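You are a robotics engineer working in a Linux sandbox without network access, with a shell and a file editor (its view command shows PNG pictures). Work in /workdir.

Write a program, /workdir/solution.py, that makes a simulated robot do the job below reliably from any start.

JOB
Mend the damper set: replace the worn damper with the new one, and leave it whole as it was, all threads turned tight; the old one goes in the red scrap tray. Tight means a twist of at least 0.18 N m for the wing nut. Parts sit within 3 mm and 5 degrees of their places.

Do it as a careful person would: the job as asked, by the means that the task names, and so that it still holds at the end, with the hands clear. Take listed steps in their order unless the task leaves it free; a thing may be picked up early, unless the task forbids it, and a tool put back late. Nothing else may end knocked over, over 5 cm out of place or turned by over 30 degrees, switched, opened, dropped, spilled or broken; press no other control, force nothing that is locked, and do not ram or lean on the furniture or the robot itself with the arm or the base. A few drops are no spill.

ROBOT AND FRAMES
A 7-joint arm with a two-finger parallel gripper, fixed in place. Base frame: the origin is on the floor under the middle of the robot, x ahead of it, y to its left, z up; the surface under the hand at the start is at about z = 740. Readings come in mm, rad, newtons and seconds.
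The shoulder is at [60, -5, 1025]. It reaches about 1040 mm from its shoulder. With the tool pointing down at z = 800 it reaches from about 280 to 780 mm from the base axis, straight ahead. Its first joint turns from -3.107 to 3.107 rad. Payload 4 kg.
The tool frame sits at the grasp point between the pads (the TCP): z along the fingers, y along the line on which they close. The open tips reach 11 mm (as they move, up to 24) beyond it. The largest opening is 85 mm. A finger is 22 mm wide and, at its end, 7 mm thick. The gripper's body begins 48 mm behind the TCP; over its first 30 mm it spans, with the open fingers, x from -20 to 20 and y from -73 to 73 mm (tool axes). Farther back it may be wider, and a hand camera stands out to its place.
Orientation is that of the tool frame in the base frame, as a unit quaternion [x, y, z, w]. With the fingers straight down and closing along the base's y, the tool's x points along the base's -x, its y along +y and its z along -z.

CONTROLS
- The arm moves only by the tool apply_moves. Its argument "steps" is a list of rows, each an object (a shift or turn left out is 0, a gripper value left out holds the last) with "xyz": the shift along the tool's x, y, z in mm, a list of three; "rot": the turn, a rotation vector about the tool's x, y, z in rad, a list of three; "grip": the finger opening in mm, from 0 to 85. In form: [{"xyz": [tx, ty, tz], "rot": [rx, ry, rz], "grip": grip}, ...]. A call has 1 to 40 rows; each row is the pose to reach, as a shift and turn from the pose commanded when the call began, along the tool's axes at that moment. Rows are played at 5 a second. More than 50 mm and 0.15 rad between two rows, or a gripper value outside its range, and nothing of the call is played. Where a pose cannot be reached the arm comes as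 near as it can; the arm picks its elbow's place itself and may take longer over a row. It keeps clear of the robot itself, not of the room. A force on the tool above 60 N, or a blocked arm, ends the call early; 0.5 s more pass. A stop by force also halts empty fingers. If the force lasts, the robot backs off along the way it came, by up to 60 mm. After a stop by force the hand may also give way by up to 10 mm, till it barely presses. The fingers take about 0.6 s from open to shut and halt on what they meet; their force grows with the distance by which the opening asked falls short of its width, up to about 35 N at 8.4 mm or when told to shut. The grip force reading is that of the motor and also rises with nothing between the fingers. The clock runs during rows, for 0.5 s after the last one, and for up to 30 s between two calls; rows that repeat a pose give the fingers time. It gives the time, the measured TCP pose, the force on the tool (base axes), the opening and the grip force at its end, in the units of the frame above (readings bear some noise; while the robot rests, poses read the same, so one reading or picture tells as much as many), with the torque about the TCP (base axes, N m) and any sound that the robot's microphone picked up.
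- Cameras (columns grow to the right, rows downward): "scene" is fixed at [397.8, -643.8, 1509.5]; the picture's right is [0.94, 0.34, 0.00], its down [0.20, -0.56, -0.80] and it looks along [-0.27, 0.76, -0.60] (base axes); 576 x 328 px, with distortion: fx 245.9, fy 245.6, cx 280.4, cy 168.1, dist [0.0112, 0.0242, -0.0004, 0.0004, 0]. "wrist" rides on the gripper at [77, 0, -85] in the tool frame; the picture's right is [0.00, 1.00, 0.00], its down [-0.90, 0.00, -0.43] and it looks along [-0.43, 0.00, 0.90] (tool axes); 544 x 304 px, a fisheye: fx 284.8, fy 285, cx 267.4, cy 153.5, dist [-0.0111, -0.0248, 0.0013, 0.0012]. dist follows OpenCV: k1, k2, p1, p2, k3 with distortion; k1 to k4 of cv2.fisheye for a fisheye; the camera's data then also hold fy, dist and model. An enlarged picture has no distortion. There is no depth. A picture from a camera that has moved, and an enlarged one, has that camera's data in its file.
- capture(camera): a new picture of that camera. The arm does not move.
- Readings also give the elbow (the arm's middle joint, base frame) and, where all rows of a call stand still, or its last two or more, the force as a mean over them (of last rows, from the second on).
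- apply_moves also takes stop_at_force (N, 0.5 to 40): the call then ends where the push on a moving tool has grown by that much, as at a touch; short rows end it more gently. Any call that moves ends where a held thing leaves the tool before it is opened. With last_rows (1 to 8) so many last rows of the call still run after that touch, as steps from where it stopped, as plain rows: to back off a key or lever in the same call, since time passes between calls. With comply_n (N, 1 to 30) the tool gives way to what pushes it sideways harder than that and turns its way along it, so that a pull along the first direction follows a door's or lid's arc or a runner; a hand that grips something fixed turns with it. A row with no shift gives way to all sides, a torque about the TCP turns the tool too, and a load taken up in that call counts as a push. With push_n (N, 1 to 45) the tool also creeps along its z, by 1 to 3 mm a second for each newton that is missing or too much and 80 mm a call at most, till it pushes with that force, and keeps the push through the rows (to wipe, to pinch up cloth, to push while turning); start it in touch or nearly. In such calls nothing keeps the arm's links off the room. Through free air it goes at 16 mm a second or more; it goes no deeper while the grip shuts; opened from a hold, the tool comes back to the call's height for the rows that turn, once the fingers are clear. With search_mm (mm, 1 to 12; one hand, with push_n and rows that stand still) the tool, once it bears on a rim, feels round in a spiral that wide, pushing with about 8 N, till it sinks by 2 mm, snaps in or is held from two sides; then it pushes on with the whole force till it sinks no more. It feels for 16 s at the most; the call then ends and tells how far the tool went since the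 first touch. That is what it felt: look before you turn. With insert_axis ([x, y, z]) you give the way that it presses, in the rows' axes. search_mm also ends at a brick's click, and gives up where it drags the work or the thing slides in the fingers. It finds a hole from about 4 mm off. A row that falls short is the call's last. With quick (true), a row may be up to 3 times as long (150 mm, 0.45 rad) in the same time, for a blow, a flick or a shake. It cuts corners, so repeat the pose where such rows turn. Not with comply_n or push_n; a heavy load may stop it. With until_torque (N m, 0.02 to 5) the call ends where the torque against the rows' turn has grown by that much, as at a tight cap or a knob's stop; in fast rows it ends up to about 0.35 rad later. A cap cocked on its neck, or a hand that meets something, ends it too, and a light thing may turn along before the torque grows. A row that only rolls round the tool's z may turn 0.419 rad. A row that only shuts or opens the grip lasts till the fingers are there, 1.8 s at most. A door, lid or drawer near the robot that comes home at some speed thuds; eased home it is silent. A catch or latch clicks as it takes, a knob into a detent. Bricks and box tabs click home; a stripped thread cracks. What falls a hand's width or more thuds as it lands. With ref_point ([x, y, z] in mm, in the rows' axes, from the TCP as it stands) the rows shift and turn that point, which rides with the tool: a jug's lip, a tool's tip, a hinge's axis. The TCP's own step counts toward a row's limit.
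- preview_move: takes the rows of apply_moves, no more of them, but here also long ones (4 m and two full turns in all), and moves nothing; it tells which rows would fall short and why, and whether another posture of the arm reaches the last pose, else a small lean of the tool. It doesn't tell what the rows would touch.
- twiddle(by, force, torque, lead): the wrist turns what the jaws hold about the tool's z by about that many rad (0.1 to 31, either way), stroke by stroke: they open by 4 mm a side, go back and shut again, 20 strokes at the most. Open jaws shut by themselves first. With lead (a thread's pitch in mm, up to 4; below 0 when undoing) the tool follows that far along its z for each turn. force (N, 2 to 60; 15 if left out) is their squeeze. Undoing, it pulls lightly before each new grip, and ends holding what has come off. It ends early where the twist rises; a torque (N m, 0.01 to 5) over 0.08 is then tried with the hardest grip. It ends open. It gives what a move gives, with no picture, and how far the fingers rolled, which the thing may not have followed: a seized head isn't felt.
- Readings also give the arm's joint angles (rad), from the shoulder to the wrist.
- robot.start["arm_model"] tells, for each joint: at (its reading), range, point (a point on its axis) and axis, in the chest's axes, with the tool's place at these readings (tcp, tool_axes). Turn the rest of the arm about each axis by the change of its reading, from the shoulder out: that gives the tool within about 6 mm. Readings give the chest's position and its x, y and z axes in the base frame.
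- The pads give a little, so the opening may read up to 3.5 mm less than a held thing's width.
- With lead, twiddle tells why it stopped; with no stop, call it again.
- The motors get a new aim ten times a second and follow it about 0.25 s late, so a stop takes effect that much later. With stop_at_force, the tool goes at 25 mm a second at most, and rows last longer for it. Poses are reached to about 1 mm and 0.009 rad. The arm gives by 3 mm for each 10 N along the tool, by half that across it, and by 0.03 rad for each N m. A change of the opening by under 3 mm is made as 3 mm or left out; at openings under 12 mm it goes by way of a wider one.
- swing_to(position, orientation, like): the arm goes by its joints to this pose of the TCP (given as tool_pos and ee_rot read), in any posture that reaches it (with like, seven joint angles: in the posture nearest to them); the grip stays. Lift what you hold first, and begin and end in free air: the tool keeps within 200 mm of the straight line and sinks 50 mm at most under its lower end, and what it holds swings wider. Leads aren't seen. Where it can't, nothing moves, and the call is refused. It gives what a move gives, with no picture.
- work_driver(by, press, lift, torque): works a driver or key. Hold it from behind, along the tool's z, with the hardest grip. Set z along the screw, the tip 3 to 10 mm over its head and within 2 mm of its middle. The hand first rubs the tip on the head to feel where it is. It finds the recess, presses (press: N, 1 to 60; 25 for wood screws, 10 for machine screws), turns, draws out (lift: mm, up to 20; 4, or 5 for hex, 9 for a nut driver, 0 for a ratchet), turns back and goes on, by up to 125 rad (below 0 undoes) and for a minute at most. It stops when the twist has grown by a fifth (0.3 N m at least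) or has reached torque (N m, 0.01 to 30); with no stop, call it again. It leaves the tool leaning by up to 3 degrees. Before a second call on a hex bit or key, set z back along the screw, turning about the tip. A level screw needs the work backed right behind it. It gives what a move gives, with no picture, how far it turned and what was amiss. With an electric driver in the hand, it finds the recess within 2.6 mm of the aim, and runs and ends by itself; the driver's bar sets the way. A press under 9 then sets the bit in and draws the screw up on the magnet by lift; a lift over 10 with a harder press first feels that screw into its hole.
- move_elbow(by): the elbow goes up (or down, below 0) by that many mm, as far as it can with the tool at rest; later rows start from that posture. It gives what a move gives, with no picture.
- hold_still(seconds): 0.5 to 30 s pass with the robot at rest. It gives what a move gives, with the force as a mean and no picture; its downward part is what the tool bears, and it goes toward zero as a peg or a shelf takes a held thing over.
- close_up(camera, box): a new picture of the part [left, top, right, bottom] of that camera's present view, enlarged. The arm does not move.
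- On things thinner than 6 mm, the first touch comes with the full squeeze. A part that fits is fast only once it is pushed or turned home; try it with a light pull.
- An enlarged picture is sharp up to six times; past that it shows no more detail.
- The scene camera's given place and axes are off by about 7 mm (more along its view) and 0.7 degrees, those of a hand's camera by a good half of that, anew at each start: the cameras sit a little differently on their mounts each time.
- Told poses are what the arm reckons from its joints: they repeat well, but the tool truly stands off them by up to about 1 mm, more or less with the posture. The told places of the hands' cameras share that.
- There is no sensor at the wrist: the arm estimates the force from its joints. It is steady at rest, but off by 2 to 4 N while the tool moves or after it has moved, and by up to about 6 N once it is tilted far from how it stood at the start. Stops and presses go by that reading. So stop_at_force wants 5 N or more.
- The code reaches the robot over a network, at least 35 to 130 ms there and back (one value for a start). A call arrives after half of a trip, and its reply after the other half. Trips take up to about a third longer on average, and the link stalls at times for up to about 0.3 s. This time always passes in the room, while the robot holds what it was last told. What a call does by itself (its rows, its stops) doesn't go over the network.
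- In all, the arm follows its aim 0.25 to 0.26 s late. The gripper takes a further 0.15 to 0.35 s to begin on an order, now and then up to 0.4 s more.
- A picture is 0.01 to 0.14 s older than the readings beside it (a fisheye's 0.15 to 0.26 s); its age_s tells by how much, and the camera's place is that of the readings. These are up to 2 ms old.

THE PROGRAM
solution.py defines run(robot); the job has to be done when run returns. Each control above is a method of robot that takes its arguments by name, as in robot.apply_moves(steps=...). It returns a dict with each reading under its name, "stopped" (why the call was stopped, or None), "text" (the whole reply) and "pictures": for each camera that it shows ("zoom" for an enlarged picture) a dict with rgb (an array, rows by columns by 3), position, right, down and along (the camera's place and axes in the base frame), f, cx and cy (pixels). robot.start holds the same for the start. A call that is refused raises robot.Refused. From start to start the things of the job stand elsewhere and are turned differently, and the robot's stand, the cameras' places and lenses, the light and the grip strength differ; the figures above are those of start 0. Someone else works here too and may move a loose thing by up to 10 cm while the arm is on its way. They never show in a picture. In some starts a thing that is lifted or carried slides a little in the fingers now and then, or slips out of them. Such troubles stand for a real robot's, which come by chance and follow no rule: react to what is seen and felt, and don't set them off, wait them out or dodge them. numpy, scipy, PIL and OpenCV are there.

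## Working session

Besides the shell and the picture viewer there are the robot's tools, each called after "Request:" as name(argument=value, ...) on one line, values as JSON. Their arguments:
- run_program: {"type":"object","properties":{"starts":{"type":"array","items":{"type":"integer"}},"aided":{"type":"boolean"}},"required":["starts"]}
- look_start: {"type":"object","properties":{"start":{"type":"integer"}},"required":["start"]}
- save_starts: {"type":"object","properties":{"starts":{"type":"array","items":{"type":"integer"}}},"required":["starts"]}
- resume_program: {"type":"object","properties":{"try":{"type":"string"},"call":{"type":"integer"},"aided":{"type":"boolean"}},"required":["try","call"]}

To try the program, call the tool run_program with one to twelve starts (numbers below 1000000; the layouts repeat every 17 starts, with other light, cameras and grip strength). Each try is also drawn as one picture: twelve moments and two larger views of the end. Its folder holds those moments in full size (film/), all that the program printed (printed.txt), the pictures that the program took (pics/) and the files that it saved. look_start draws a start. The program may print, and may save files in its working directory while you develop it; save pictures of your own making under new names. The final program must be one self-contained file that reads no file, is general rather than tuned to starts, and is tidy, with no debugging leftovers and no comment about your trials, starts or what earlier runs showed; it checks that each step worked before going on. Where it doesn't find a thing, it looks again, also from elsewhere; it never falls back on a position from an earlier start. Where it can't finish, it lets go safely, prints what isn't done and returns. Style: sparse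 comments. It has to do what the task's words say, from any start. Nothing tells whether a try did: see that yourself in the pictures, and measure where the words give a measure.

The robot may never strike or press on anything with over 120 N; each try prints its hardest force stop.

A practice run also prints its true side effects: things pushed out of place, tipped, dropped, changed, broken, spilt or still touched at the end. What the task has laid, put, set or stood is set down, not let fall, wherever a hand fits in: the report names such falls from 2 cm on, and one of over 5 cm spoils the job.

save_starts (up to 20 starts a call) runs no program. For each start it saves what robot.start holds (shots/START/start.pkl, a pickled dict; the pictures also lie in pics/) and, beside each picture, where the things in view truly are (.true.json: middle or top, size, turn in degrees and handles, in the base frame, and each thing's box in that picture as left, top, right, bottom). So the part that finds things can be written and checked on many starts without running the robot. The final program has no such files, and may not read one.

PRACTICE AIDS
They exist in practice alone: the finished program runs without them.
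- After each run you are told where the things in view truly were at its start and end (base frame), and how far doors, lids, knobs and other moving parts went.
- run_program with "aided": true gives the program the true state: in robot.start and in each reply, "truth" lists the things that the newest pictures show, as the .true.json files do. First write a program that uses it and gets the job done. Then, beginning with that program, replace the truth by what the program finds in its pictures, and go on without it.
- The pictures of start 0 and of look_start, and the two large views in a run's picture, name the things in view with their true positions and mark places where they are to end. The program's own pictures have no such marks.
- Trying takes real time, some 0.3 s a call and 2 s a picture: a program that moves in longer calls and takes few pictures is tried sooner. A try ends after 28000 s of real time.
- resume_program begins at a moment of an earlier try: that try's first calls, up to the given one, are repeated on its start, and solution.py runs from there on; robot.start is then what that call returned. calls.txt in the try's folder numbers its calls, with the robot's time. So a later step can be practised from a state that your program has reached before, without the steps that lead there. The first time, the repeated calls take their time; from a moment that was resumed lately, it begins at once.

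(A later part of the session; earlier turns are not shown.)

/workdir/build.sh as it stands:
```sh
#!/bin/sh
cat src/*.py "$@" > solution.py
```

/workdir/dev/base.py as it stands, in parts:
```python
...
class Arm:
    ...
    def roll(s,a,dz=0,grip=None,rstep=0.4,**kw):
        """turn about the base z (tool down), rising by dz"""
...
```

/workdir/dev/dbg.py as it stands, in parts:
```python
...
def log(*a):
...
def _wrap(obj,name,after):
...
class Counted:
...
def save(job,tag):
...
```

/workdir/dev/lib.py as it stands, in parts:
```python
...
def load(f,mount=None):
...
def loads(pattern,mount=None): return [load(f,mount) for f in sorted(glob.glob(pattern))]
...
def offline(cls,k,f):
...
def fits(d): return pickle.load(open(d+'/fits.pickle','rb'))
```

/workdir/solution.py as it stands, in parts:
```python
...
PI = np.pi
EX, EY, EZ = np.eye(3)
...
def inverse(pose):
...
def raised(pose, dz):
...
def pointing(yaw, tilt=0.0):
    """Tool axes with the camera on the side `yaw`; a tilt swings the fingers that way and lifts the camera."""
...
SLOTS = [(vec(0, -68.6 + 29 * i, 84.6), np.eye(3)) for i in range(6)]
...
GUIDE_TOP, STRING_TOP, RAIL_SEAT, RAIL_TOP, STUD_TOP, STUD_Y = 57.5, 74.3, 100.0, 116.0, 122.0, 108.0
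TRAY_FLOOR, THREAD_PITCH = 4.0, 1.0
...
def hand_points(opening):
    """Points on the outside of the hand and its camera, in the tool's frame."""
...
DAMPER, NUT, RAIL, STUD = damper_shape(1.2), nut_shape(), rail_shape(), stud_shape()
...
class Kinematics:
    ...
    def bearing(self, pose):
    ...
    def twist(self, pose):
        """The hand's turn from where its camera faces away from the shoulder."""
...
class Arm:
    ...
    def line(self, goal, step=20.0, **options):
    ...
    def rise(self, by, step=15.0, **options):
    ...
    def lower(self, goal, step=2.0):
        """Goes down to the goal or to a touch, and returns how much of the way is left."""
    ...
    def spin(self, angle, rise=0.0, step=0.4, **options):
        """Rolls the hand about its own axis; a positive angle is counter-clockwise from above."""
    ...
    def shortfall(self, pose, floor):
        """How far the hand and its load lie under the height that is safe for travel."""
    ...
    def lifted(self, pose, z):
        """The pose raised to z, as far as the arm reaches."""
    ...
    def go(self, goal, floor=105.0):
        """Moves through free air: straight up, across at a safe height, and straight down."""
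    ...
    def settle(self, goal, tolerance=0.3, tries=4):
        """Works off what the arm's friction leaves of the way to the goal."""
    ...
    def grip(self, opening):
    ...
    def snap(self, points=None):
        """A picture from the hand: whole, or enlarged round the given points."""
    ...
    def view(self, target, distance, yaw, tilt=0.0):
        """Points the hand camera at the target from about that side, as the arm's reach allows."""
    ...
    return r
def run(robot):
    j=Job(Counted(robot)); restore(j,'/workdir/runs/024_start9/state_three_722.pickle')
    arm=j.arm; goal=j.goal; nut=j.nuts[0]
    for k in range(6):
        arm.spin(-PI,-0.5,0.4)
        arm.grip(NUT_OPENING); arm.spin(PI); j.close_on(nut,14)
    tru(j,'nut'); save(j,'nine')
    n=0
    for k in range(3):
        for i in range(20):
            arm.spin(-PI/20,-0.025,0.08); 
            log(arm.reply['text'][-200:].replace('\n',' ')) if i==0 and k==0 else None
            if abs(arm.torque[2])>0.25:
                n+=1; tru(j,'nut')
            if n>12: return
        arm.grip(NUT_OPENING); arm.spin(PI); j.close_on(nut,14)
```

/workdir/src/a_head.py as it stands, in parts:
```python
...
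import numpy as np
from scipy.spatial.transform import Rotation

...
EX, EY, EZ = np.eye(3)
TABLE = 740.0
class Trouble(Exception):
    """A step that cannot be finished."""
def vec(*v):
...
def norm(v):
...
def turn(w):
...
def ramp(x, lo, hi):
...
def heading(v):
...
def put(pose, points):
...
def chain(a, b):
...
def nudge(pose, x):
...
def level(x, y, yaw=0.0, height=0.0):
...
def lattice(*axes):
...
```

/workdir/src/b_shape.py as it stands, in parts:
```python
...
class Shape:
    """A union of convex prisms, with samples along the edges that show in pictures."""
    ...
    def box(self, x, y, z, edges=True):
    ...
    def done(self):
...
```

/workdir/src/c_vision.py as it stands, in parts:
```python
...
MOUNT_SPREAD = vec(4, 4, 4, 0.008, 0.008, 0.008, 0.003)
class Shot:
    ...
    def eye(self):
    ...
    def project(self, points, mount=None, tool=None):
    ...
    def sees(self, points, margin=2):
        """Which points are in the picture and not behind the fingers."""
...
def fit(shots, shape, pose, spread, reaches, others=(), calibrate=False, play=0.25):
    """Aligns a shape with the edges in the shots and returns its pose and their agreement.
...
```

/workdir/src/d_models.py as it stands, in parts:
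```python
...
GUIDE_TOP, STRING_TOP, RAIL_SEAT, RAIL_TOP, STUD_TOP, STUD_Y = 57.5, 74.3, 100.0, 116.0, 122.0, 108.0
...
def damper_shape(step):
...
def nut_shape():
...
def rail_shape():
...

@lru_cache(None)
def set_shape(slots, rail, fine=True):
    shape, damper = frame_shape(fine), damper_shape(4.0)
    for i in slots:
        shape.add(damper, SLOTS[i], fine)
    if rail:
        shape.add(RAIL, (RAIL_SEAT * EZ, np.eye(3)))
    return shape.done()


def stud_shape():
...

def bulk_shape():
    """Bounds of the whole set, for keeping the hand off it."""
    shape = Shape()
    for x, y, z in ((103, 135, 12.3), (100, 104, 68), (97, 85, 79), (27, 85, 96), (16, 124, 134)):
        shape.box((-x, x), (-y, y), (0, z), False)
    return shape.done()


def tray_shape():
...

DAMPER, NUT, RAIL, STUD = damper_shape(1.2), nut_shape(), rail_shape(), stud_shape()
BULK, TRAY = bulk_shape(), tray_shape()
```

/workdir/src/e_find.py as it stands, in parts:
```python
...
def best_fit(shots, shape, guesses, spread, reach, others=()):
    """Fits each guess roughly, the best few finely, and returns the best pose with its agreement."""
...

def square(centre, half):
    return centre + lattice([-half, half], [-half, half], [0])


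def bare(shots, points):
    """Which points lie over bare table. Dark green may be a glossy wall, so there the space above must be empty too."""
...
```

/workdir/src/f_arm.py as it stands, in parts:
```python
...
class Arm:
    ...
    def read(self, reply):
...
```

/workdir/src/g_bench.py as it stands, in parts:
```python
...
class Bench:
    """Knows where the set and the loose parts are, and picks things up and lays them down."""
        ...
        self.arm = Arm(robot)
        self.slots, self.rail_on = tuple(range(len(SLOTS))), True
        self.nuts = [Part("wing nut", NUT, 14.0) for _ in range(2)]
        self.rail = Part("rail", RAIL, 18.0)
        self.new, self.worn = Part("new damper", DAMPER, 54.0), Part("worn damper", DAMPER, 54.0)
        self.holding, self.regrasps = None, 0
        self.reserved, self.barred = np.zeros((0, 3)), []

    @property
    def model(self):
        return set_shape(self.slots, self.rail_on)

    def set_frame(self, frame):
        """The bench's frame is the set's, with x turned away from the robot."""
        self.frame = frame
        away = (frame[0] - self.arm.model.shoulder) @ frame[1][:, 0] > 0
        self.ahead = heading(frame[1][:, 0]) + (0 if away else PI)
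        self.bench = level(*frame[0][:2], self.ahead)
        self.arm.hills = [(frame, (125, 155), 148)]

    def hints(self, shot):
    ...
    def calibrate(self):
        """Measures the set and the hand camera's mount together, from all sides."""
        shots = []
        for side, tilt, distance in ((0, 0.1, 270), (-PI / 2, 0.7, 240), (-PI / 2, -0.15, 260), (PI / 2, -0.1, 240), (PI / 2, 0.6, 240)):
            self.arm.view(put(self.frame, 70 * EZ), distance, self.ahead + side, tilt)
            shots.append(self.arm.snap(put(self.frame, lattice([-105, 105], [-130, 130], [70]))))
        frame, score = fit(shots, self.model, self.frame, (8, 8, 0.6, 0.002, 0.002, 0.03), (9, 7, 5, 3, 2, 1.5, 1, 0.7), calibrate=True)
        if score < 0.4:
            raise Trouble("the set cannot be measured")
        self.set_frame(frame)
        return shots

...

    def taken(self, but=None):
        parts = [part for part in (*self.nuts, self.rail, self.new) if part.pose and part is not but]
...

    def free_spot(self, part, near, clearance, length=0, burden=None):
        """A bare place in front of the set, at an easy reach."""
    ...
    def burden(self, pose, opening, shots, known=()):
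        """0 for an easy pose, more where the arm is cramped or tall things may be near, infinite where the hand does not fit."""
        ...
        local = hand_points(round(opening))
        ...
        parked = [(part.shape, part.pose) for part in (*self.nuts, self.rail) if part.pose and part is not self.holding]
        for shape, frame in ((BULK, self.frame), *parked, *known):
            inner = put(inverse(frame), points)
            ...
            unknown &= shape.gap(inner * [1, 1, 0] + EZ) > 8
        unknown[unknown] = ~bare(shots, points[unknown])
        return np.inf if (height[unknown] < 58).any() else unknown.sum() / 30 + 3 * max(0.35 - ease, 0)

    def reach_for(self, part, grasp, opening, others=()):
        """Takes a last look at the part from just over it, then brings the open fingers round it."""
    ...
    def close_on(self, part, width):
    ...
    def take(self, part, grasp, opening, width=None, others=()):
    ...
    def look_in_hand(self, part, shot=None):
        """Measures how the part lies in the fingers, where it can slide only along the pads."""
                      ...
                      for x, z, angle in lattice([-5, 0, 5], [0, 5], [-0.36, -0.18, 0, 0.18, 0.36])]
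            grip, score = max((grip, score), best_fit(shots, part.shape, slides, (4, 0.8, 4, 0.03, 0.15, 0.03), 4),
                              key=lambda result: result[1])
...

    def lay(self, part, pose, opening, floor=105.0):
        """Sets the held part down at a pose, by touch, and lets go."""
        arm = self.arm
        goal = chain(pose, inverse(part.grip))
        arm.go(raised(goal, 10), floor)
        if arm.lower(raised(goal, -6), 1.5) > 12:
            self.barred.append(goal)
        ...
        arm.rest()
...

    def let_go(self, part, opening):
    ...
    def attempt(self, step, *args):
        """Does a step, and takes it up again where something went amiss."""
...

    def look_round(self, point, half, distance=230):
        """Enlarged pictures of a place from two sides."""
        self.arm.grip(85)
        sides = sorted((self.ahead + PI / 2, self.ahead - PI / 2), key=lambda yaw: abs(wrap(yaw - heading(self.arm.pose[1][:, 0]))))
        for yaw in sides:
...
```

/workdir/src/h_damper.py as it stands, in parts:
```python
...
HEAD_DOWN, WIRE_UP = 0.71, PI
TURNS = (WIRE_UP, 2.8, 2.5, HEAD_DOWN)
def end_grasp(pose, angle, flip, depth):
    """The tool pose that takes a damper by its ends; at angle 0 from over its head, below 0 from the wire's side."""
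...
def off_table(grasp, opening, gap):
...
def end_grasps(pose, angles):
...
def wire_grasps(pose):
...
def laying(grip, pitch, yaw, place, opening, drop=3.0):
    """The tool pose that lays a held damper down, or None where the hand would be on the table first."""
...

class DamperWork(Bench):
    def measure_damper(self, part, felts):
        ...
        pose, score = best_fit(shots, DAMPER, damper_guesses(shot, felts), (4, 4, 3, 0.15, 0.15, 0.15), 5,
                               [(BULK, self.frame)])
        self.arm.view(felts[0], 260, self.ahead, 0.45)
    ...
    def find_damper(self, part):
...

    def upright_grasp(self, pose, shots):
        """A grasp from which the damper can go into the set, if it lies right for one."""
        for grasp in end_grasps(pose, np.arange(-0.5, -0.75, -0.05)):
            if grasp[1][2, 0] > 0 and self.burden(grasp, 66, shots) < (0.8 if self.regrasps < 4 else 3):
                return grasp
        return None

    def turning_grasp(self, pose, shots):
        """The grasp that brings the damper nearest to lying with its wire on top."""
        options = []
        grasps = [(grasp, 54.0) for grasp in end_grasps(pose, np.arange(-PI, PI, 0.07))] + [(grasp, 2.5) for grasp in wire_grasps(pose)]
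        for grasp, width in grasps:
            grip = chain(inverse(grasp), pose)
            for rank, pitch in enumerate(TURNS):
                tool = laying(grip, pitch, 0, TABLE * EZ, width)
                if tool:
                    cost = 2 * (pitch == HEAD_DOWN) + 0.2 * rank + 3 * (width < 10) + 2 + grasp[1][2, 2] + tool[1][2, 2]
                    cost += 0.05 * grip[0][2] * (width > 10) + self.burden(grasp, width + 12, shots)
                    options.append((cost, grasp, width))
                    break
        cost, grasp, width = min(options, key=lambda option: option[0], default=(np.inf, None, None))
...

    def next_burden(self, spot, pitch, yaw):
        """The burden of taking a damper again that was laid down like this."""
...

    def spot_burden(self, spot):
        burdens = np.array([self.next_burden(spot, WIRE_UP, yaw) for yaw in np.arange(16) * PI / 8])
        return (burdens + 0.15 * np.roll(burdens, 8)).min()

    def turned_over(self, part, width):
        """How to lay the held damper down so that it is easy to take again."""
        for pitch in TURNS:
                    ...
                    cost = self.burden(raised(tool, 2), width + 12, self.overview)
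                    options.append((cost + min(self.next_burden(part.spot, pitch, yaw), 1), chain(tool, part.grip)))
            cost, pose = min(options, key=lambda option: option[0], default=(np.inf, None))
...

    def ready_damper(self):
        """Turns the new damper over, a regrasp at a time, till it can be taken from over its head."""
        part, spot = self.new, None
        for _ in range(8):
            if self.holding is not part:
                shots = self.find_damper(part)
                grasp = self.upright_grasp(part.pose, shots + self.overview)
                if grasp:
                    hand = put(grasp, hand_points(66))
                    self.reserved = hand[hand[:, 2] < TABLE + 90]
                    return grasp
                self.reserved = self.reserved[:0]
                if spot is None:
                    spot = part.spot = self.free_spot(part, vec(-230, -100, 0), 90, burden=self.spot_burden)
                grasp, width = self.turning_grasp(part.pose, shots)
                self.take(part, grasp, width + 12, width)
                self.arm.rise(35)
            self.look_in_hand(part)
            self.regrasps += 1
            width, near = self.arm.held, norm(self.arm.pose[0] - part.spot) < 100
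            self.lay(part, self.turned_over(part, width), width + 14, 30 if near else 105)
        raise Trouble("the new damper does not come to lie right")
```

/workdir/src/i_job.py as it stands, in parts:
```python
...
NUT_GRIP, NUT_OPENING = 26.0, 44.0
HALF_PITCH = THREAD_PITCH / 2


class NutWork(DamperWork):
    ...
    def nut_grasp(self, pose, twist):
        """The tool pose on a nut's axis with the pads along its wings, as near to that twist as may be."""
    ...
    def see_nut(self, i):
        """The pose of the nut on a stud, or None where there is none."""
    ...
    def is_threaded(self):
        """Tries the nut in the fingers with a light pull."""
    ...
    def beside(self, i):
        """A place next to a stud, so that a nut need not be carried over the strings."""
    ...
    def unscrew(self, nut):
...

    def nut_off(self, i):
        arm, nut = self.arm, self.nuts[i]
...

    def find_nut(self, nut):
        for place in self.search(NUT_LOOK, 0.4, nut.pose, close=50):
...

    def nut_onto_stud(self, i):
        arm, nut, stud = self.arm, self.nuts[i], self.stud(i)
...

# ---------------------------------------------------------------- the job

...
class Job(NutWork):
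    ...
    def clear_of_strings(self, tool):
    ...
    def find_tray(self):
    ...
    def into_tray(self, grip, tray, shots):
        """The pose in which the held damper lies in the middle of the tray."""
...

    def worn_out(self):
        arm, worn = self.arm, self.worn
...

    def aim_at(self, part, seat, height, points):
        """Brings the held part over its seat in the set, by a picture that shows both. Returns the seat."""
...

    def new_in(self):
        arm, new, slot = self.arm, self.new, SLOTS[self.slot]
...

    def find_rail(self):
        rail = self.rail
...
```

```bash
cd /workdir && ls runs/*/*calibrate* | awk -F/ '{print $2}' | uniq -c; cat > dev/t3.py <<'EOF'
exec(open('/workdir/dev/lib.py').read())
rng=np.random.default_rng(0)
def cal(S,frame,plan):
    for fine,reaches in plan:
        frame,score=fit(S,set_shape(tuple(range(6)),True,fine),level(*frame[0][:2],heading(frame[1][:,0])),(8,8,.6,.002,.002,.03),reaches,calibrate=True)
    return frame,score
plans={'old':[(True,(9,7,5,3,2,1.5,1,.7))],
'new':[(False,(12,10,8,6,5,4,3,2)),(True,(3,2,1.5,1)),(True,(2.5,1.5,1,.7,.5))],
'new2':[(True,(12,10,8,6,5,4,3,2.5,2,1.5,1)),(True,(3,2,1.5,1,.7,.5))]}
for d,k in (('021_start11',11),('021_start2',2),('020_start5',5),('017_start9',9)):
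    d='/workdir/runs/'+d
    j=offline(Job,k,glob.glob(d+'/state_surveyed*')[0])
    m=j.arm.mount.copy()
    S=loads(d+'/*_calibrate.pkl',m)
    fr,_=cal(S,j.frame,[(True,(3,2,1.5,1,.7,.5))]*3); m0=m.copy()
    for name,plan in plans.items():
        out=[]; t=time.time(); rng=np.random.default_rng(k)
        for it in range(5):
            e=rng.normal(size=7)*MOUNT_SPREAD*1.4
            m[:]=m0+e
            f0=level(*(fr[0][:2]+rng.normal(size=2)*5),heading(fr[1][:,0])+rng.normal()*.012)
            f,sc=cal(S,f0,plan); out.append(f'{sc:.2f}/{norm(m[:3]-m0[:3]):.1f}')
        print(d[-8:],name,out,f'{(time.time()-t)/5:.1f}s')
EOF
python3 dev/t3.py
```

```text
      5 014_start9
      5 015_start9
      5 016_start9
      5 017_start9
      5 019_start5
      5 020_start5
      5 021_start11
      5 021_start2
_start11 old ['0.21/7.2', '0.31/10.9', '0.27/8.0', '0.50/1.5', '0.55/1.6'] 2.5s
_start11 new ['0.70/1.0', '0.67/1.1', '0.34/13.5', '0.67/1.1', '0.67/1.1'] 3.4s
_start11 new2 ['0.34/3.0', '0.48/6.9', '0.33/11.4', '0.65/0.3', '0.70/1.1'] 5.5s
1_start2 old ['0.57/1.3', '0.51/4.9', '0.24/6.6', '0.40/8.1', '0.21/10.3'] 2.4s
1_start2 new ['0.64/0.3', '0.64/0.3', '0.64/0.3', '0.64/0.3', '0.30/12.7'] 3.8s
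1_start2 new2 ['0.65/1.5', '0.65/1.5', '0.43/6.2', '0.44/6.5', '0.23/11.6'] 5.2s
0_start5 old ['0.29/4.7', '0.32/7.8', '0.49/0.6', '0.24/8.8', '0.28/11.0'] 2.3s
0_start5 new ['0.24/11.8', '0.34/10.3', '0.66/0.6', '0.66/0.5', '0.27/11.5'] 3.3s
0_start5 new2 ['0.50/1.7', '0.42/7.8', '0.62/0.0', '0.30/8.3', '0.46/4.2'] 4.8s
7_start9 old ['0.54/2.2', '0.28/10.0', '0.31/4.6', '0.32/5.1', '0.34/9.6'] 2.2s
7_start9 new ['0.66/2.1', '0.65/1.9', '0.66/2.1', '0.66/2.1', '0.36/8.9'] 3.3s
7_start9 new2 ['0.65/1.9', '0.41/5.0', '0.65/1.8', '0.65/1.8', '0.33/8.8'] 5.1s
```

```bash
cd /workdir && cat > dev/t3.py <<'EOF'
exec(open('/workdir/dev/lib.py').read())
from scipy.optimize import least_squares
SPREAD=vec(8,8,.6,.002,.002,.03)
def cal(S,frame,plan):
    for fine,reaches in plan:
        frame,score=fit(S,set_shape(tuple(range(6)),True,fine),level(*frame[0][:2],heading(frame[1][:,0])),SPREAD,reaches,calibrate=True)
    return frame,score
def cal2(S,frame):
    coarse=set_shape(tuple(range(6)),True,False)
    guesses=[(frame[0]+d,frame[1]) for d in lattice([-8,8],[-8,8],[0])]+[frame]
    found=[best_fit([s],coarse,guesses,(8,8,8,.015,.015,.02),10) for s in S]
    print('     ',[round(float(f[1]),2) for f in found],end='')
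    corners=lattice([-100,100],[-110,110],[10,100])
    seen=[s.project(put(p,corners)) for s,(p,_) in zip(S,found)]
    prior=np.r_[SPREAD,MOUNT_SPREAD]
    def residual(x):
        y=x*prior
        return np.concatenate([x]+[(s.project(put(nudge(frame,y),corners),y[6:])-uv).ravel() for s,uv in zip(S,seen)])
    y=least_squares(residual,np.zeros(13),loss='soft_l1').x*prior
    S[0].mount[:]=y[6:]
    return cal(S,nudge(frame,y),[(True,(3,2,1.5,1,.7,.5))])
for d,k in (('021_start11',11),('021_start2',2),('020_start5',5),('017_start9',9)):
    d='/workdir/runs/'+d
    j=offline(Job,k,glob.glob(d+'/state_surveyed*')[0])
    m=j.arm.mount.copy()
    S=loads(d+'/*_calibrate.pkl',m)
    fr,_=cal(S,j.frame,[(True,(3,2,1.5,1,.7,.5))]*3); m0=m.copy()
    t=time.time(); rng=np.random.default_rng(k)
    for it in range(5):
        e=rng.normal(size=7)*MOUNT_SPREAD*1.4
        m[:]=m0+e
        f0=level(*(fr[0][:2]+rng.normal(size=2)*5),heading(fr[1][:,0])+rng.normal()*.012)
        f,sc=cal2(S,f0); print(f' -> {sc:.2f}/{norm(m[:3]-m0[:3]):.1f}')
    print(d[-8:],f'{(time.time()-t)/5:.1f}s')
EOF
python3 dev/t3.py
```

```text
      [0.57, 0.71, 0.59, 0.51, 0.63] -> 0.69/1.1
      [0.68, 0.71, 0.54, 0.52, 0.64] -> 0.70/1.0
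      [0.7, 0.71, 0.55, 0.52, 0.59] -> 0.66/0.8
      [0.69, 0.72, 0.6, 0.54, 0.62] -> 0.67/1.1
      [0.53, 0.67, 0.53, 0.59, 0.58] -> 0.69/1.1
_start11 3.9s
      [0.65, 0.75, 0.57, 0.55, 0.65] -> 0.64/0.4
      [0.66, 0.76, 0.58, 0.58, 0.67] -> 0.66/0.0
      [0.66, 0.75, 0.58, 0.56, 0.68] -> 0.70/0.5
      [0.66, 0.73, 0.55, 0.54, 0.64] -> 0.64/0.4
      [0.65, 0.18, 0.22, 0.56, 0.65] -> 0.47/3.0
1_start2 4.1s
      [0.53, 0.59, 0.59, 0.57, 0.63] -> 0.61/1.7
      [0.59, 0.59, 0.59, 0.56, 0.61] -> 0.60/1.6
      [0.56, 0.59, 0.57, 0.59, 0.63] -> 0.61/1.7
      [0.63, 0.58, 0.59, 0.56, 0.63] -> 0.61/1.7
      [0.55, 0.61, 0.61, 0.37, 0.6] -> 0.63/1.0
0_start5 4.0s
      [0.66, 0.6, 0.61, 0.57, 0.61] -> 0.63/1.3
      [0.66, 0.58, 0.59, 0.59, 0.61] -> 0.63/1.4
      [0.67, 0.61, 0.62, 0.49, 0.61] -> 0.63/1.1
      [0.66, 0.59, 0.61, 0.47, 0.6] -> 0.62/1.1
      [0.65, 0.35, 0.39, 0.58, 0.61] -> 0.40/8.7
7_start9 3.9s
```

```bash
cd /workdir && python3 - <<'EOF'
import re
def sub(f,a,b,n=1):
    s=open(f).read(); assert s.count(a)>=1,(f,a); open(f,'w').write(s.replace(a,b,n))

sub('src/a_head.py','from scipy.spatial.transform import Rotation','from scipy.optimize import least_squares\nfrom scipy.spatial.transform import Rotation')

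# bulk with and without the rail
sub('src/d_models.py','''def bulk_shape():
    """Bounds of the whole set, for keeping the hand off it."""
    shape = Shape()
    for x, y, z in ((103, 135, 12.3), (100, 104, 68), (97, 85, 79), (27, 85, 96), (16, 124, 134)):
        shape.box((-x, x), (-y, y), (0, z), False)
    return shape.done()
''','''@lru_cache(None)
def bulk_shape(rail):
    """Bounds of the whole set, for keeping the hand off it."""
    shape = Shape()
    for x, y, z in ((103, 135, 12.3), (100, 104, 68), (97, 85, 79), (27, 85, 96), (7, 115, 104), (3, 111, STUD_TOP)):
        shape.box((-x, x), (-y, y), (0, z), False)
    if rail:
        shape.box((-16, 16), (-124, 124), (RAIL_SEAT, 134), False)
    return shape.done()
''')
sub('src/d_models.py','''DAMPER, NUT, RAIL, STUD = damper_shape(1.2), nut_shape(), rail_shape(), stud_shape()
BULK, TRAY = bulk_shape(), tray_shape()''','''DAMPER, NUT, RAIL, STUD, TRAY = damper_shape(1.2), nut_shape(), rail_shape(), stud_shape(), tray_shape()''')

sub('src/e_find.py','''def square(centre, half):''','''def place_camera(shots, shape, pose, spread):
    """Fits the shape in each shot alone, then finds the camera's mount and the pose that agree with all."""
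    guesses = [pose] + [(pose[0] + shift, pose[1]) for shift in lattice([-8, 8], [-8, 8], [0])]
    found = [best_fit([shot], shape, guesses, (8, 8, 8, 0.015, 0.015, 0.02), 10) for shot in shots]
    corners, prior = lattice([-100, 100], [-110, 110], [10, 100]), np.r_[spread, MOUNT_SPREAD]
    seen = [(shot, shot.project(put(alone, corners)), ramp(score, 0.3, 0.5)) for shot, (alone, score) in zip(shots, found)]

    def residual(x):
        points, mount = put(nudge(pose, x * prior), corners), (x * prior)[6:]
        return np.concatenate([x] + [weight * (shot.project(points, mount) - uv).ravel() for shot, uv, weight in seen])

    x = least_squares(residual, np.zeros(len(prior)), loss="soft_l1").x * prior
    shots[0].mount[:] = x[6:]
    return nudge(pose, x)


def square(centre, half):''')

sub('src/g_bench.py','''        frame, score = fit(shots, self.model, self.frame, (8, 8, 0.6, 0.002, 0.002, 0.03), (9, 7, 5, 3, 2, 1.5, 1, 0.7), calibrate=True)
        if score < 0.4:
            raise Trouble("the set cannot be measured")
''','''        frame, spread = self.frame, (8, 8, 0.6, 0.002, 0.002, 0.03)
        for _ in range(2):
            frame = level(*frame[0][:2], heading(frame[1][:, 0]))
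            frame = place_camera(shots, set_shape(self.slots, self.rail_on, False), frame, spread)
            frame, score = fit(shots, self.model, frame, spread, (3, 2, 1.5, 1, 0.7, 0.5), calibrate=True)
        if score < 0.45:
            raise Trouble("the set cannot be measured")
''')
sub('src/g_bench.py','''    def set_frame(self, frame):''','''    @property
    def bulk(self):
        return bulk_shape(self.rail_on), self.frame

    def set_frame(self, frame):''')
sub('src/g_bench.py','for shape, frame in ((BULK, self.frame), *parked, *known):','for shape, frame in (self.bulk, *parked, *known):')
sub('src/g_bench.py','''        unknown[unknown] = ~bare(shots, points[unknown])
''','''        unknown[unknown] = ~self.clear(shots, points[unknown])
''')
sub('src/g_bench.py','''    def taken(self, but=None):''','''    def clear(self, shots, points):
        """Which points lie over bare table, by these shots or, where they do not show it, by the overview."""
        free, feet = bare(shots, points), points * [1, 1, 0] + TABLE * EZ
        unseen = ~free
        for shot in shots:
            unseen[unseen] = ~shot.sees(feet[unseen], 6)
        free[unseen] = bare(self.overview, points[unseen])
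        return free

    def taken(self, but=None):''')
sub('src/h_damper.py','''                               [(BULK, self.frame)])''','''                               [self.bulk])''')
EOF
cat > dev/t1.py <<'EOF'
exec(open('/workdir/dev/lib.py').read())
d='/workdir/runs/021_start2'
j=offline(Job,2,d+'/state_surveyed_46.pickle')
F=[f for f in fits(d) if f[1].startswith('best:measure')][0]
pose=F[4][0]
S=[load(glob.glob(f'{d}/{n:03d}_*.pkl')[0]) for n in (13,14,15)]
for rail in (True,False):
  j.rail_on=rail; t=time.time()
  for skew in (-.2,-.1,0,.1,.2):
    out=[]
    p=(pose[0],turn(skew*EZ)@pose[1])
    for a in np.arange(1.2,2.4,0.07):
      for g in end_grasps(p,[a]):
        for sh in (-8,-4,0,4,8):
            b=j.burden(chain(g,(sh*EX,np.eye(3))),64,S)
            if b<9: out.append((round(b,1),round(a,2),sh,int(np.sign(g[1][1,0]))))
    print(rail,skew,len(out),[tuple(map(float,o)) for o in sorted(out)[:5]])
  print(time.time()-t)
EOF
python3 dev/t1.py
```

```text
True -0.2 0 []
True -0.1 0 []
True 0 0 []
True 0.1 0 []
True 0.2 9 [(1.0, 1.69, 0.0, -1.0), (1.1, 1.69, 0.0, -1.0), (1.1, 1.76, -8.0, -1.0), (1.1, 1.76, -8.0, -1.0), (1.1, 1.76, -4.0, -1.0)]
2.7438478469848633
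False -0.2 0 []
False -0.1 0 []
False 0 0 []
False 0.1 3 [(0.4, 1.48, 8.0, 1.0), (0.5, 1.55, 8.0, 1.0), (0.7, 1.55, 8.0, 1.0)]
False 0.2 27 [(0.6, 1.55, 0.0, -1.0), (0.6, 1.62, -8.0, -1.0), (0.7, 1.55, 4.0, -1.0), (0.7, 1.62, -4.0, -1.0), (0.7, 1.62, -4.0, -1.0)]
3.1373131275177
```

```bash
cd /workdir && python3 - <<'EOF'
def sub(f,a,b,n=1):
    s=open(f).read(); assert s.count(a)>=1,(f,a); open(f,'w').write(s.replace(a,b,n))
def between(f,a,b,new):
    s=open(f).read(); i=s.index(a); k=s.index(b,i) if b else len(s); open(f,'w').write(s[:i]+new+s[k:])

f='src/h_damper.py'
between(f,'    def upright_grasp','    def next_burden','''    def upright_grasp(self, pose, shots):
        """A grasp from which the damper can go into the set, if it lies right for one."""
        for grasp in end_grasps(pose, np.arange(-0.5, -0.75, -0.05)):
            if grasp[1][2, 0] > 0 and self.burden(grasp, 66, shots) < (0.8 if self.regrasps < 4 else 3):
                return grasp
        return None

    def best_grasp(self, pose, shots, worth):
        """The grasp and its width that cost least by `worth`; in a tight place it may be askew or off the middle."""
        plain = [(grasp, 54.0) for grasp in end_grasps(pose, np.arange(-PI, PI, 0.07))]
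        askew = [(off_table(chain(grasp, (shift * EX, turn(skew * EZ))), 66, 1.4), width)
                 for grasp, width in plain[::3] for shift, skew in lattice([-6, 0, 6], [-0.22, -0.11, 0, 0.11, 0.22])]
        for grasps in (plain + [(grasp, 2.5) for grasp in wire_grasps(pose)], askew):
            costs = [worth(grasp, chain(inverse(grasp), pose), width) for grasp, width in grasps]
            costs = [cost + (cost < np.inf and self.burden(grasp, width + 12, shots)) for cost, (grasp, width) in zip(costs, grasps)]
            if min(costs, default=np.inf) < np.inf:
                return grasps[np.argmin(costs)]
        raise Trouble("there is no room to take the damper")

''')
sub(f,'''class DamperWork(Bench):''','''def turning_cost(grasp, grip, width):
    """Low for a grasp that brings a damper near to lying with its wire on top."""
    for rank, pitch in enumerate(TURNS):
        tool = laying(grip, pitch, 0, TABLE * EZ, width)
        if tool:
            return 2 * (pitch == HEAD_DOWN) + 0.2 * rank + grasp[1][2, 2] + tool[1][2, 2] + (0.05 * grip[0][2] if width > 10 else 3)
    return np.inf


class DamperWork(Bench):''')
between(f,'    def spot_burden','    def turned_over','''    def spot_burden(self, spot):
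        first, last = (np.array([self.next_burden(spot, pitch, yaw) for yaw in np.arange(16) * PI / 8])
                       for pitch in (HEAD_DOWN, WIRE_UP))
        return first.min() + (last + 0.15 * np.roll(last, 8)).min()

''')
sub(f,'cost + min(self.next_burden(part.spot, pitch, yaw), 1)','cost + self.next_burden(part.spot, pitch, yaw)')
between(f,'    def ready_damper',None,'''    def ready_damper(self):
        """Turns the new damper over, a regrasp at a time, till it can be taken from over its head."""
        part = self.new
        while self.regrasps < 14:
            if self.holding is not part:
                shots = self.find_damper(part)
                grasp = self.upright_grasp(part.pose, shots)
                if grasp:
                    hand = put(grasp, hand_points(66))
                    self.reserved = hand[hand[:, 2] < TABLE + 90]
                    return grasp
                self.reserved = self.reserved[:0]
                if part.spot is None or norm(part.spot - part.pose[0]) > 40 or self.regrasps > 3:
                    part.spot = self.free_spot(part, vec(-230, -100, 0), 90, burden=self.spot_burden)
                grasp, width = self.best_grasp(part.pose, shots, turning_cost)
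                self.take(part, grasp, width + 12, width)
                self.arm.rise(35)
            self.look_in_hand(part)
            self.regrasps += 1
            width, near = self.arm.held, norm(self.arm.pose[0] - part.spot) < 100
            self.lay(part, self.turned_over(part, width), width + 14, 30 if near else 105)
        raise Trouble("the new damper does not come to lie right")


''')

f='src/g_bench.py'
sub(f,'(4, 0.8, 4, 0.03, 0.15, 0.03), 4)','(4, 1.2, 4, 0.04, 0.15, 0.06), 4)')
sub(f,'''        goal = chain(pose, inverse(part.grip))
        arm.go(raised(goal, 10), floor)
''','''        arm.go(raised(chain(pose, inverse(part.grip)), 12), floor)
        self.look_in_hand(part)
        goal = chain(pose, inverse(part.grip))
        goal = raised(goal, max(0, arm.shortfall(goal, pose[0][2] * 0)))
        arm.line(raised(goal, 10))
''')
sub(f,'''        goal = raised(goal, max(0, arm.shortfall(goal, pose[0][2] * 0)))
''','')

f='src/i_job.py'
between(f,'    def nut_onto_stud','# ---------------------------------------------------------------- the job','''    def start_nut(self, i):
        """Sets the held nut on its stud and gives it its first half turn."""
        arm, nut, stud = self.arm, self.nuts[i], self.stud(i)
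        R = pointing(arm.model.bearing(stud) + PI / 2)
        aside = stud[0] + NUT_GRIP * EZ - 20 * R[:, 0], R
        arm.go(arm.lifted(aside, aside[0][2] + 10))
        shot = arm.snap(np.vstack([put(arm.pose, arm.load), square(stud[0], 10)]))
        self.look_in_hand(nut, shot)
        if norm(nut.grip[1][:2, 2]) > 0.07 or norm(nut.grip[0][:2]) > 1.5:
            self.park(i)
            raise Trouble("a wing nut has shifted in the fingers")
        stud, score = fit([shot], STUD, stud, (1.5, 1.5, 0.2, 0.003, 0.003, 0.003), (3, 2, 1, 0.6, 0.4),
                          [(NUT, chain(arm.pose, nut.grip))])
        if score < 0.35:
            raise Trouble("a stud cannot be made out")
        goal = stud[0] - R @ nut.grip[0], R
        arm.line(raised(goal, 4), 5.0)
        arm.settle(raised(goal, 4), 0.2)
        arm.lower(raised(goal, -3), 1.0)
        arm.aim = vec(*goal[0][:2], arm.pose[0][2] - 0.5), R
        arm.spin(-PI, -THREAD_PITCH / 2, 0.3, until_torque=TIGHT)
        if not self.is_threaded():
            raise Trouble("a wing nut does not catch its thread")
        self.let_go(nut, NUT_OPENING)
        nut.astray = True

    def screw_down(self, nut):
        """Turns a started nut down in half turns till the twist has risen; the fingers are open round it."""
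        arm, idle = self.arm, []
        for _ in range(20):
            if arm.model.twist(arm.aim) < 0:
                arm.spin(PI)
            self.close_on(nut, nut.width)
            for _ in range(4):
                angle = -PI / 2 - arm.model.twist(arm.aim)
                arm.spin(angle, THREAD_PITCH * angle / (2 * PI), 0.4 if len(idle) < 8 else 0.2, until_torque=TIGHT)
                if self.is_tight(np.median(idle) if idle else 0.1):
                    arm.grip(NUT_OPENING)
                    return
                if arm.model.twist(arm.aim) < -1.2:
                    break
            idle.append(arm.torque[2])
            arm.grip(NUT_OPENING)
        raise Trouble("a wing nut does not come tight")

    def is_tight(self, idle):
        """Whether the twist stays high over two more small turns."""
        for _ in range(2):
            if self.arm.torque[2] - idle < TIGHT - 0.15:
                return False
            self.arm.spin(-0.1)
        return self.arm.torque[2] - idle > TIGHT

    def nut_on(self, i):
        arm, nut = self.arm, self.nuts[i]
        seat = self.holding is not nut and nut.astray and self.see_nut(i)
        if seat:
            nut.pose = seat
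            self.reach_for(nut, self.nut_grasp(seat, 1.0), NUT_OPENING)
        else:
            if self.holding is not nut:
                self.find_nut(nut)
                self.take(nut, self.nut_grasp(nut.pose, 0), NUT_OPENING)
                arm.rise(20)
                arm.go(self.beside(i))
            self.start_nut(i)
        self.screw_down(nut)
        arm.rise(20)
        seat = self.see_nut(i)
        if not seat or seat[0][2] > self.stud(i, RAIL_TOP)[0][2] + 2:
            raise Trouble("a wing nut is not down on the rail")
        nut.pose = None


''')
sub(f,'HALF_PITCH = THREAD_PITCH / 2\n','TIGHT = 0.45  # N m; well over the twist asked for, since the reading is rough\n')
between(f,'    def nut_off','    def find_nut','''    def park(self, i):
        arm, nut = self.arm, self.nuts[i]
        arm.go(self.beside(i))
        self.lay(nut, level(*nut.spot[:2], heading(arm.pose[1][:, 0])), NUT_OPENING)

    def nut_off(self, i):
        nut = self.nuts[i]
        if self.holding is not nut:
            seat = self.see_nut(i)
            if seat is None:
                return self.find_nut(nut)
            nut.spot = self.free_spot(nut, put(inverse(self.bench), self.beside(i)[0]) * EY - 170 * EX, 50)
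            nut.pose = seat
            self.unscrew(nut)
            self.arm.rise(12)
        self.park(i)

''')
between(f,'    def worn_out','    def aim_at','''    def see_in_slot(self):
        """The pose of the damper in the worn one's slot, or None where there is none."""
        seat = chain(self.frame, SLOTS[self.slot])
        shots = list(self.look_round(seat[0] + 5 * EZ, 50, 170))
        pose, score = best_fit(shots, DAMPER, [raised(seat, z) for z in range(0, 31, 6)], (2, 2, 4, 0.05, 0.05, 0.05), 4,
                               [(self.model, self.frame)])
        return pose if score > 0.5 else None

    def worn_out(self):
        arm, worn = self.arm, self.worn
        self.slots = tuple(i for i in self.slots if i != self.slot)
        tray, shot = self.find_tray()
        if self.holding is not worn:
            worn.pose = self.see_in_slot()
            if not worn.pose:
                raise Trouble("the worn damper is lost")
            grasps = [end_grasp(worn.pose, -0.6, flip, 5) for flip in (1, -1)]
            grasp = self.clear_of_strings(min(grasps, key=lambda pose: pose[1][2, 0]))
            self.take(worn, grasp, 66, others=[(self.model, self.frame)])
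            arm.rise(74, 5.0)
        self.look_in_hand(worn)
        self.lay(worn, self.into_tray(worn.grip, tray, [shot]), 66)

''')
between(f,'    def new_in','    def find_rail','''    def insert(self):
        arm, new, slot = self.arm, self.new, SLOTS[self.slot]
        if self.holding is not new:
            self.take(new, self.ready_damper(), 66)
            arm.rise(35)
        self.look_in_hand(new)
        self.reserved = self.reserved[:0]
        arm.go(chain(raised(chain(self.frame, slot), 76), inverse(new.grip)))
        for height in (76, 36):
            seat = self.aim_at(new, slot, 36, put(slot, lattice([-40, 40], [-14, 0], [-30, height + 12])))
        for x, y in ((0, 0), (0, 2), (0, -2), (2, 0), (-2, 0), (0, 4), (0, -4)):
            goal = self.clear_of_strings(chain(chain(seat, (vec(x, y, 0), np.eye(3))), inverse(new.grip)))
            arm.line(raised(goal, 34 - (chain(goal, new.grip)[0] - seat[0])[2]))
            if arm.lower(goal, 1.5) < 10:
                break
            arm.rise(4)
        else:
            raise Trouble("the new damper's wire does not find its bushing")
        self.let_go(new, 66)
        new.astray = True
        arm.rise(40)

    def new_in(self):
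        new = self.new
        pose = self.holding is not new and new.astray and self.see_in_slot()
        if not pose:
            self.insert()
            pose = self.see_in_slot()
        if not pose or norm(pose[0] - put(self.frame, SLOTS[self.slot][0])) > 2.5:
            raise Trouble("the new damper does not sit in its place")
        new.pose, self.slots = None, tuple(range(len(SLOTS)))

''')
s=open(f).read()
s+='''

def run(robot):
    job = Job(robot)
    steps = [("finding the damper set", job.prepare), ("laying the new damper ready", job.ready_damper),
             ("taking off the first wing nut", job.nut_off, 0), ("taking off the second wing nut", job.nut_off, 1),
             ("taking off the rail", job.rail_off), ("putting the worn damper in the tray", job.worn_out),
             ("putting in the new damper", job.new_in), ("putting back the rail", job.rail_back),
             ("tightening the first wing nut", job.nut_on, 0), ("tightening the second wing nut", job.nut_on, 1)]
    for done, (_, step, *args) in enumerate(steps):
        try:
            job.attempt(step, *args)
        except Trouble as trouble:
            print(f"Stopped, since {trouble}. Not done: {', '.join(name for name, *_ in steps[done:])}.")
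            break
    else:
        print("The damper set is mended.")
'''
open(f,'w').write(s)

f='src/g_bench.py'
sub(f,'''            self.arm.grip(85)
            self.arm.view(place, 130 + half''','''            self.open_wide()
            self.arm.view(place, 130 + half''')
sub(f,'''        self.arm.grip(85)
        sides =''','''        self.open_wide()
        sides =''')
sub(f,'''    def look_round(self''','''    def open_wide(self):
        if not self.holding and self.arm.opening < 80:
            self.arm.grip(85)

    def look_round(self''')
EOF
cat >> dev/dbg.py <<'EOF'
def truth_log(job,tag,names):
    if job.arm.robot.start.get('truth') is None: return
    T=_last_truth[0] or []
    for t in T:
        if t['name'] in names: log('  TRUE',tag,t['name'],t.get('centre'),t.get('yaw'),t.get('tilt'))
_last_truth=[None]
_ga=Counted.__getattr__
def _ga2(s,k):
    v=_ga(s,k)
    if k in('start','Refused'): return v
    def f(**kw):
        if _cnt[0]>LIMIT[0]: raise RuntimeError('too many calls')
        r=v(**kw)
        if r.get('truth') and r.get('pictures'): _last_truth[0]=r['truth']
        return r
    return f
LIMIT=[2200]
Counted.__getattr__=_ga2
_wrap(Job,'see_in_slot',lambda r,j:truth_log(j,'slot',('new damper','worn damper')))
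_wrap(Job,'is_tight',lambda r,j,idle:(r or j.arm.stopped) and log('tight?',r,round(float(idle),2),j.arm.torque[2],j.arm.opening))
_att=Bench.attempt
def _attempt(self,step,*a):
    log('STEP',step.__name__,a); r=_att(self,step,*a); save(self,step.__name__+''.join(map(str,a))); return r
Bench.attempt=_attempt
_run=run
def run(robot): _run(Counted(robot))
EOF
./build.sh dev/dbg.py; python3 -c "import ast;ast.parse(open('solution.py').read())"; python3 -m pyflakes solution.py 2>&1 | head
```

```text
python3.13: No module named pyflakes
```

Request:
run_program(starts=[11,2,0,1], aided=true)

```text
start 11: the program ran to its end; ended at 1288 s after 819 calls; force stops 0; side effects: none; picture: runs/026_start11/film.png
truly, at the start (base frame, mm): damper middle [630.0, 332.0, 802.0], turned -90.0 degrees; damper middle [630.0, 303.0, 802.0], turned -90.0 degrees; damper middle [630.0, 274.0, 802.0], turned -90.0 degrees; new damper middle [521.0, 57.0, 751.0], turned -20.0 degrees; damper middle [630.0, 216.0, 802.0], turned -90.0 degrees; damper middle [630.0, 187.0, 802.0], turned -90.0 degrees; damper rail middle [630.0, 260.0, 848.0], turned -90.0 degrees; wing nut middle [630.0, 368.0, 865.0], turned -90.0 degrees; wing nut middle [630.0, 152.0, 865.0], turned -90.0 degrees; worn damper middle [630.0, 245.0, 802.0], turned -90.0 degrees; red scrap tray top [578.0, 517.0, 744.0], turned 77.0 degrees
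truly, at the end (base frame, mm): damper middle [630.0, 332.0, 802.0], turned -90.0 degrees; damper middle [630.0, 303.0, 802.0], turned -90.0 degrees; damper middle [630.0, 274.0, 802.0], turned -90.0 degrees; new damper middle [630.0, 245.0, 802.0], turned -90.0 degrees; damper middle [630.0, 216.0, 802.0], turned -90.0 degrees; damper middle [630.0, 187.0, 802.0], turned -90.0 degrees; damper rail middle [630.0, 261.0, 848.0], turned -90.0 degrees; wing nut middle [630.0, 368.0, 865.0], turned -136.0 degrees; wing nut middle [630.0, 152.0, 865.0], turned 31.0 degrees; worn damper middle [581.0, 516.0, 755.0], turned -15.0 degrees; red scrap tray top [578.0, 518.0, 744.0], turned 77.0 degrees; scrap tray middle [578.0, 518.0, 752.0], turned -103.0 degrees; leaflet middle [915.0, 275.0, 873.0], turned -94.0 degrees; damper stand middle [625.0, 72.0, 766.0], turned -85.0 degrees
The damper set is mended.

start 2: the program ran to its end; ended at 1267 s after 825 calls; force stops 0; side effects: none; picture: runs/026_start2/film.png
truly, at the start (base frame, mm): damper middle [680.0, 232.0, 802.0], turned -90.0 degrees; damper middle [680.0, 203.0, 802.0], turned -90.0 degrees; damper middle [680.0, 174.0, 802.0], turned -90.0 degrees; new damper middle [700.0, -39.0, 751.0], turned -100.0 degrees; damper middle [680.0, 116.0, 802.0], turned -90.0 degrees; damper middle [680.0, 87.0, 802.0], turned -90.0 degrees; damper rail middle [680.0, 160.0, 848.0], turned -90.0 degrees; wing nut middle [680.0, 268.0, 865.0], turned -90.0 degrees; wing nut middle [680.0, 52.0, 865.0], turned -90.0 degrees; worn damper middle [680.0, 145.0, 802.0], turned -90.0 degrees; red scrap tray top [621.0, 398.0, 744.0], turned 83.0 degrees
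truly, at the end (base frame, mm): damper middle [680.0, 232.0, 802.0], turned -90.0 degrees; damper middle [680.0, 203.0, 802.0], turned -90.0 degrees; damper middle [680.0, 174.0, 802.0], turned -90.0 degrees; new damper middle [680.0, 145.0, 802.0], turned -90.0 degrees; damper middle [680.0, 116.0, 802.0], turned -90.0 degrees; damper middle [680.0, 87.0, 802.0], turned -90.0 degrees; damper rail middle [680.0, 160.0, 848.0], turned -90.0 degrees; wing nut middle [527.0, 165.0, 749.0], turned 100.0 degrees; worn damper middle [624.0, 400.0, 755.0], turned -14.0 degrees; red scrap tray top [621.0, 398.0, 744.0], turned 83.0 degrees; scrap tray middle [621.0, 398.0, 752.0], turned -97.0 degrees; damper stand middle [745.0, -69.0, 766.0], turned -86.0 degrees; key slip middle [690.0, -149.0, 757.0], turned 0.0 degrees; bass key block middle [662.0, -207.0, 784.0], turned -90.0 degrees; leaflet middle [967.0, 211.0, 873.0], turned -90.0 degrees
Stopped, since the fingers do not get round the wing nut. Not done: tightening the second wing nut.

start 0: the program ran to its end; ended at 1314 s after 821 calls; force stops 0; side effects: none; picture: runs/026_start0/film.png
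truly, at the start (base frame, mm): damper middle [580.0, 281.0, 802.0], turned -90.0 degrees; damper middle [580.0, 252.0, 802.0], turned -90.0 degrees; damper middle [580.0, 223.0, 802.0], turned -90.0 degrees; new damper middle [650.0, 60.0, 750.0], turned 94.0 degrees; damper middle [580.0, 165.0, 802.0], turned -90.0 degrees; damper middle [580.0, 136.0, 802.0], turned -90.0 degrees; damper rail middle [580.0, 210.0, 848.0], turned -90.0 degrees; wing nut middle [580.0, 318.0, 865.0], turned -90.0 degrees; wing nut middle [580.0, 102.0, 865.0], turned -90.0 degrees; worn damper middle [580.0, 194.0, 802.0], turned -90.0 degrees; red scrap tray top [577.0, 476.0, 744.0], turned 97.0 degrees; damper stand middle [624.0, -24.0, 766.0], turned -103.0 degrees; key slip middle [590.0, -99.0, 757.0], turned 0.0 degrees; scrap tray middle [577.0, 476.0, 752.0], turned -83.0 degrees
truly, at the end (base frame, mm): damper middle [580.0, 281.0, 802.0], turned -90.0 degrees; damper middle [580.0, 252.0, 802.0], turned -90.0 degrees; damper middle [580.0, 223.0, 802.0], turned -90.0 degrees; new damper middle [580.0, 195.0, 802.0], turned -90.0 degrees; damper middle [580.0, 165.0, 802.0], turned -90.0 degrees; damper middle [580.0, 136.0, 802.0], turned -90.0 degrees; damper rail middle [580.0, 210.0, 848.0], turned -90.0 degrees; wing nut middle [429.0, 279.0, 749.0], turned 104.0 degrees; wing nut middle [580.0, 102.0, 865.0], turned 3.0 degrees; worn damper middle [580.0, 477.0, 755.0], turned 1.0 degrees; red scrap tray top [577.0, 476.0, 744.0], turned 97.0 degrees; scrap tray middle [577.0, 476.0, 752.0], turned -83.0 degrees; damper stand middle [624.0, -24.0, 766.0], turned -103.0 degrees; key slip middle [590.0, -99.0, 757.0], turned 0.0 degrees
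Stopped, since the fingers do not get round the wing nut. Not done: tightening the second wing nut.

start 1: the program ran to its end; ended at 192 s after 120 calls; force stops 0; side effects: none; picture: runs/026_start1/film.png
truly, at the start (base frame, mm): damper middle [331.0, -580.0, 802.0], turned 180.0 degrees; damper middle [302.0, -580.0, 802.0], turned 180.0 degrees; damper middle [273.0, -580.0, 802.0], turned 180.0 degrees; new damper middle [81.0, -598.0, 751.0], turned -81.0 degrees; damper middle [215.0, -580.0, 802.0], turned 180.0 degrees; damper middle [186.0, -580.0, 802.0], turned 180.0 degrees; damper rail middle [260.0, -580.0, 848.0], turned -180.0 degrees; wing nut middle [368.0, -580.0, 865.0], turned -180.0 degrees; wing nut middle [152.0, -580.0, 865.0], turned -180.0 degrees; worn damper middle [244.0, -580.0, 802.0], turned 180.0 degrees; red scrap tray top [500.0, -514.0, 744.0], turned 23.0 degrees; damper stand middle [66.0, -513.0, 766.0], turned 161.0 degrees; bass key block middle [-107.0, -562.0, 784.0], turned -180.0 degrees; key slip middle [-49.0, -590.0, 757.0], turned -90.0 degrees
truly, at the end (base frame, mm): damper middle [331.0, -580.0, 802.0], turned 180.0 degrees; damper middle [302.0, -580.0, 802.0], turned 180.0 degrees; damper middle [273.0, -580.0, 802.0], turned 180.0 degrees; new damper middle [81.0, -598.0, 751.0], turned -81.0 degrees; damper middle [215.0, -580.0, 802.0], turned 180.0 degrees; damper middle [186.0, -580.0, 802.0], turned 180.0 degrees; damper rail middle [260.0, -580.0, 848.0], turned -180.0 degrees; wing nut middle [368.0, -580.0, 865.0], turned -180.0 degrees; wing nut middle [152.0, -580.0, 865.0], turned -180.0 degrees; worn damper middle [244.0, -580.0, 802.0], turned 180.0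 degrees; red scrap tray top [500.0, -514.0, 744.0], turned 23.0 degrees; scrap tray middle [500.0, -514.0, 752.0], turned -157.0 degrees; damper stand middle [66.0, -513.0, 766.0], turned 161.0 degrees
Stopped, since there is no room to take the damper. Not done: laying the new damper ready, taking off the first wing nut, taking off the second wing nut, taking off the rail, putting the worn damper in the tray, putting in the new damper, putting back the rail, tightening the first wing nut, tightening the second wing nut.
```

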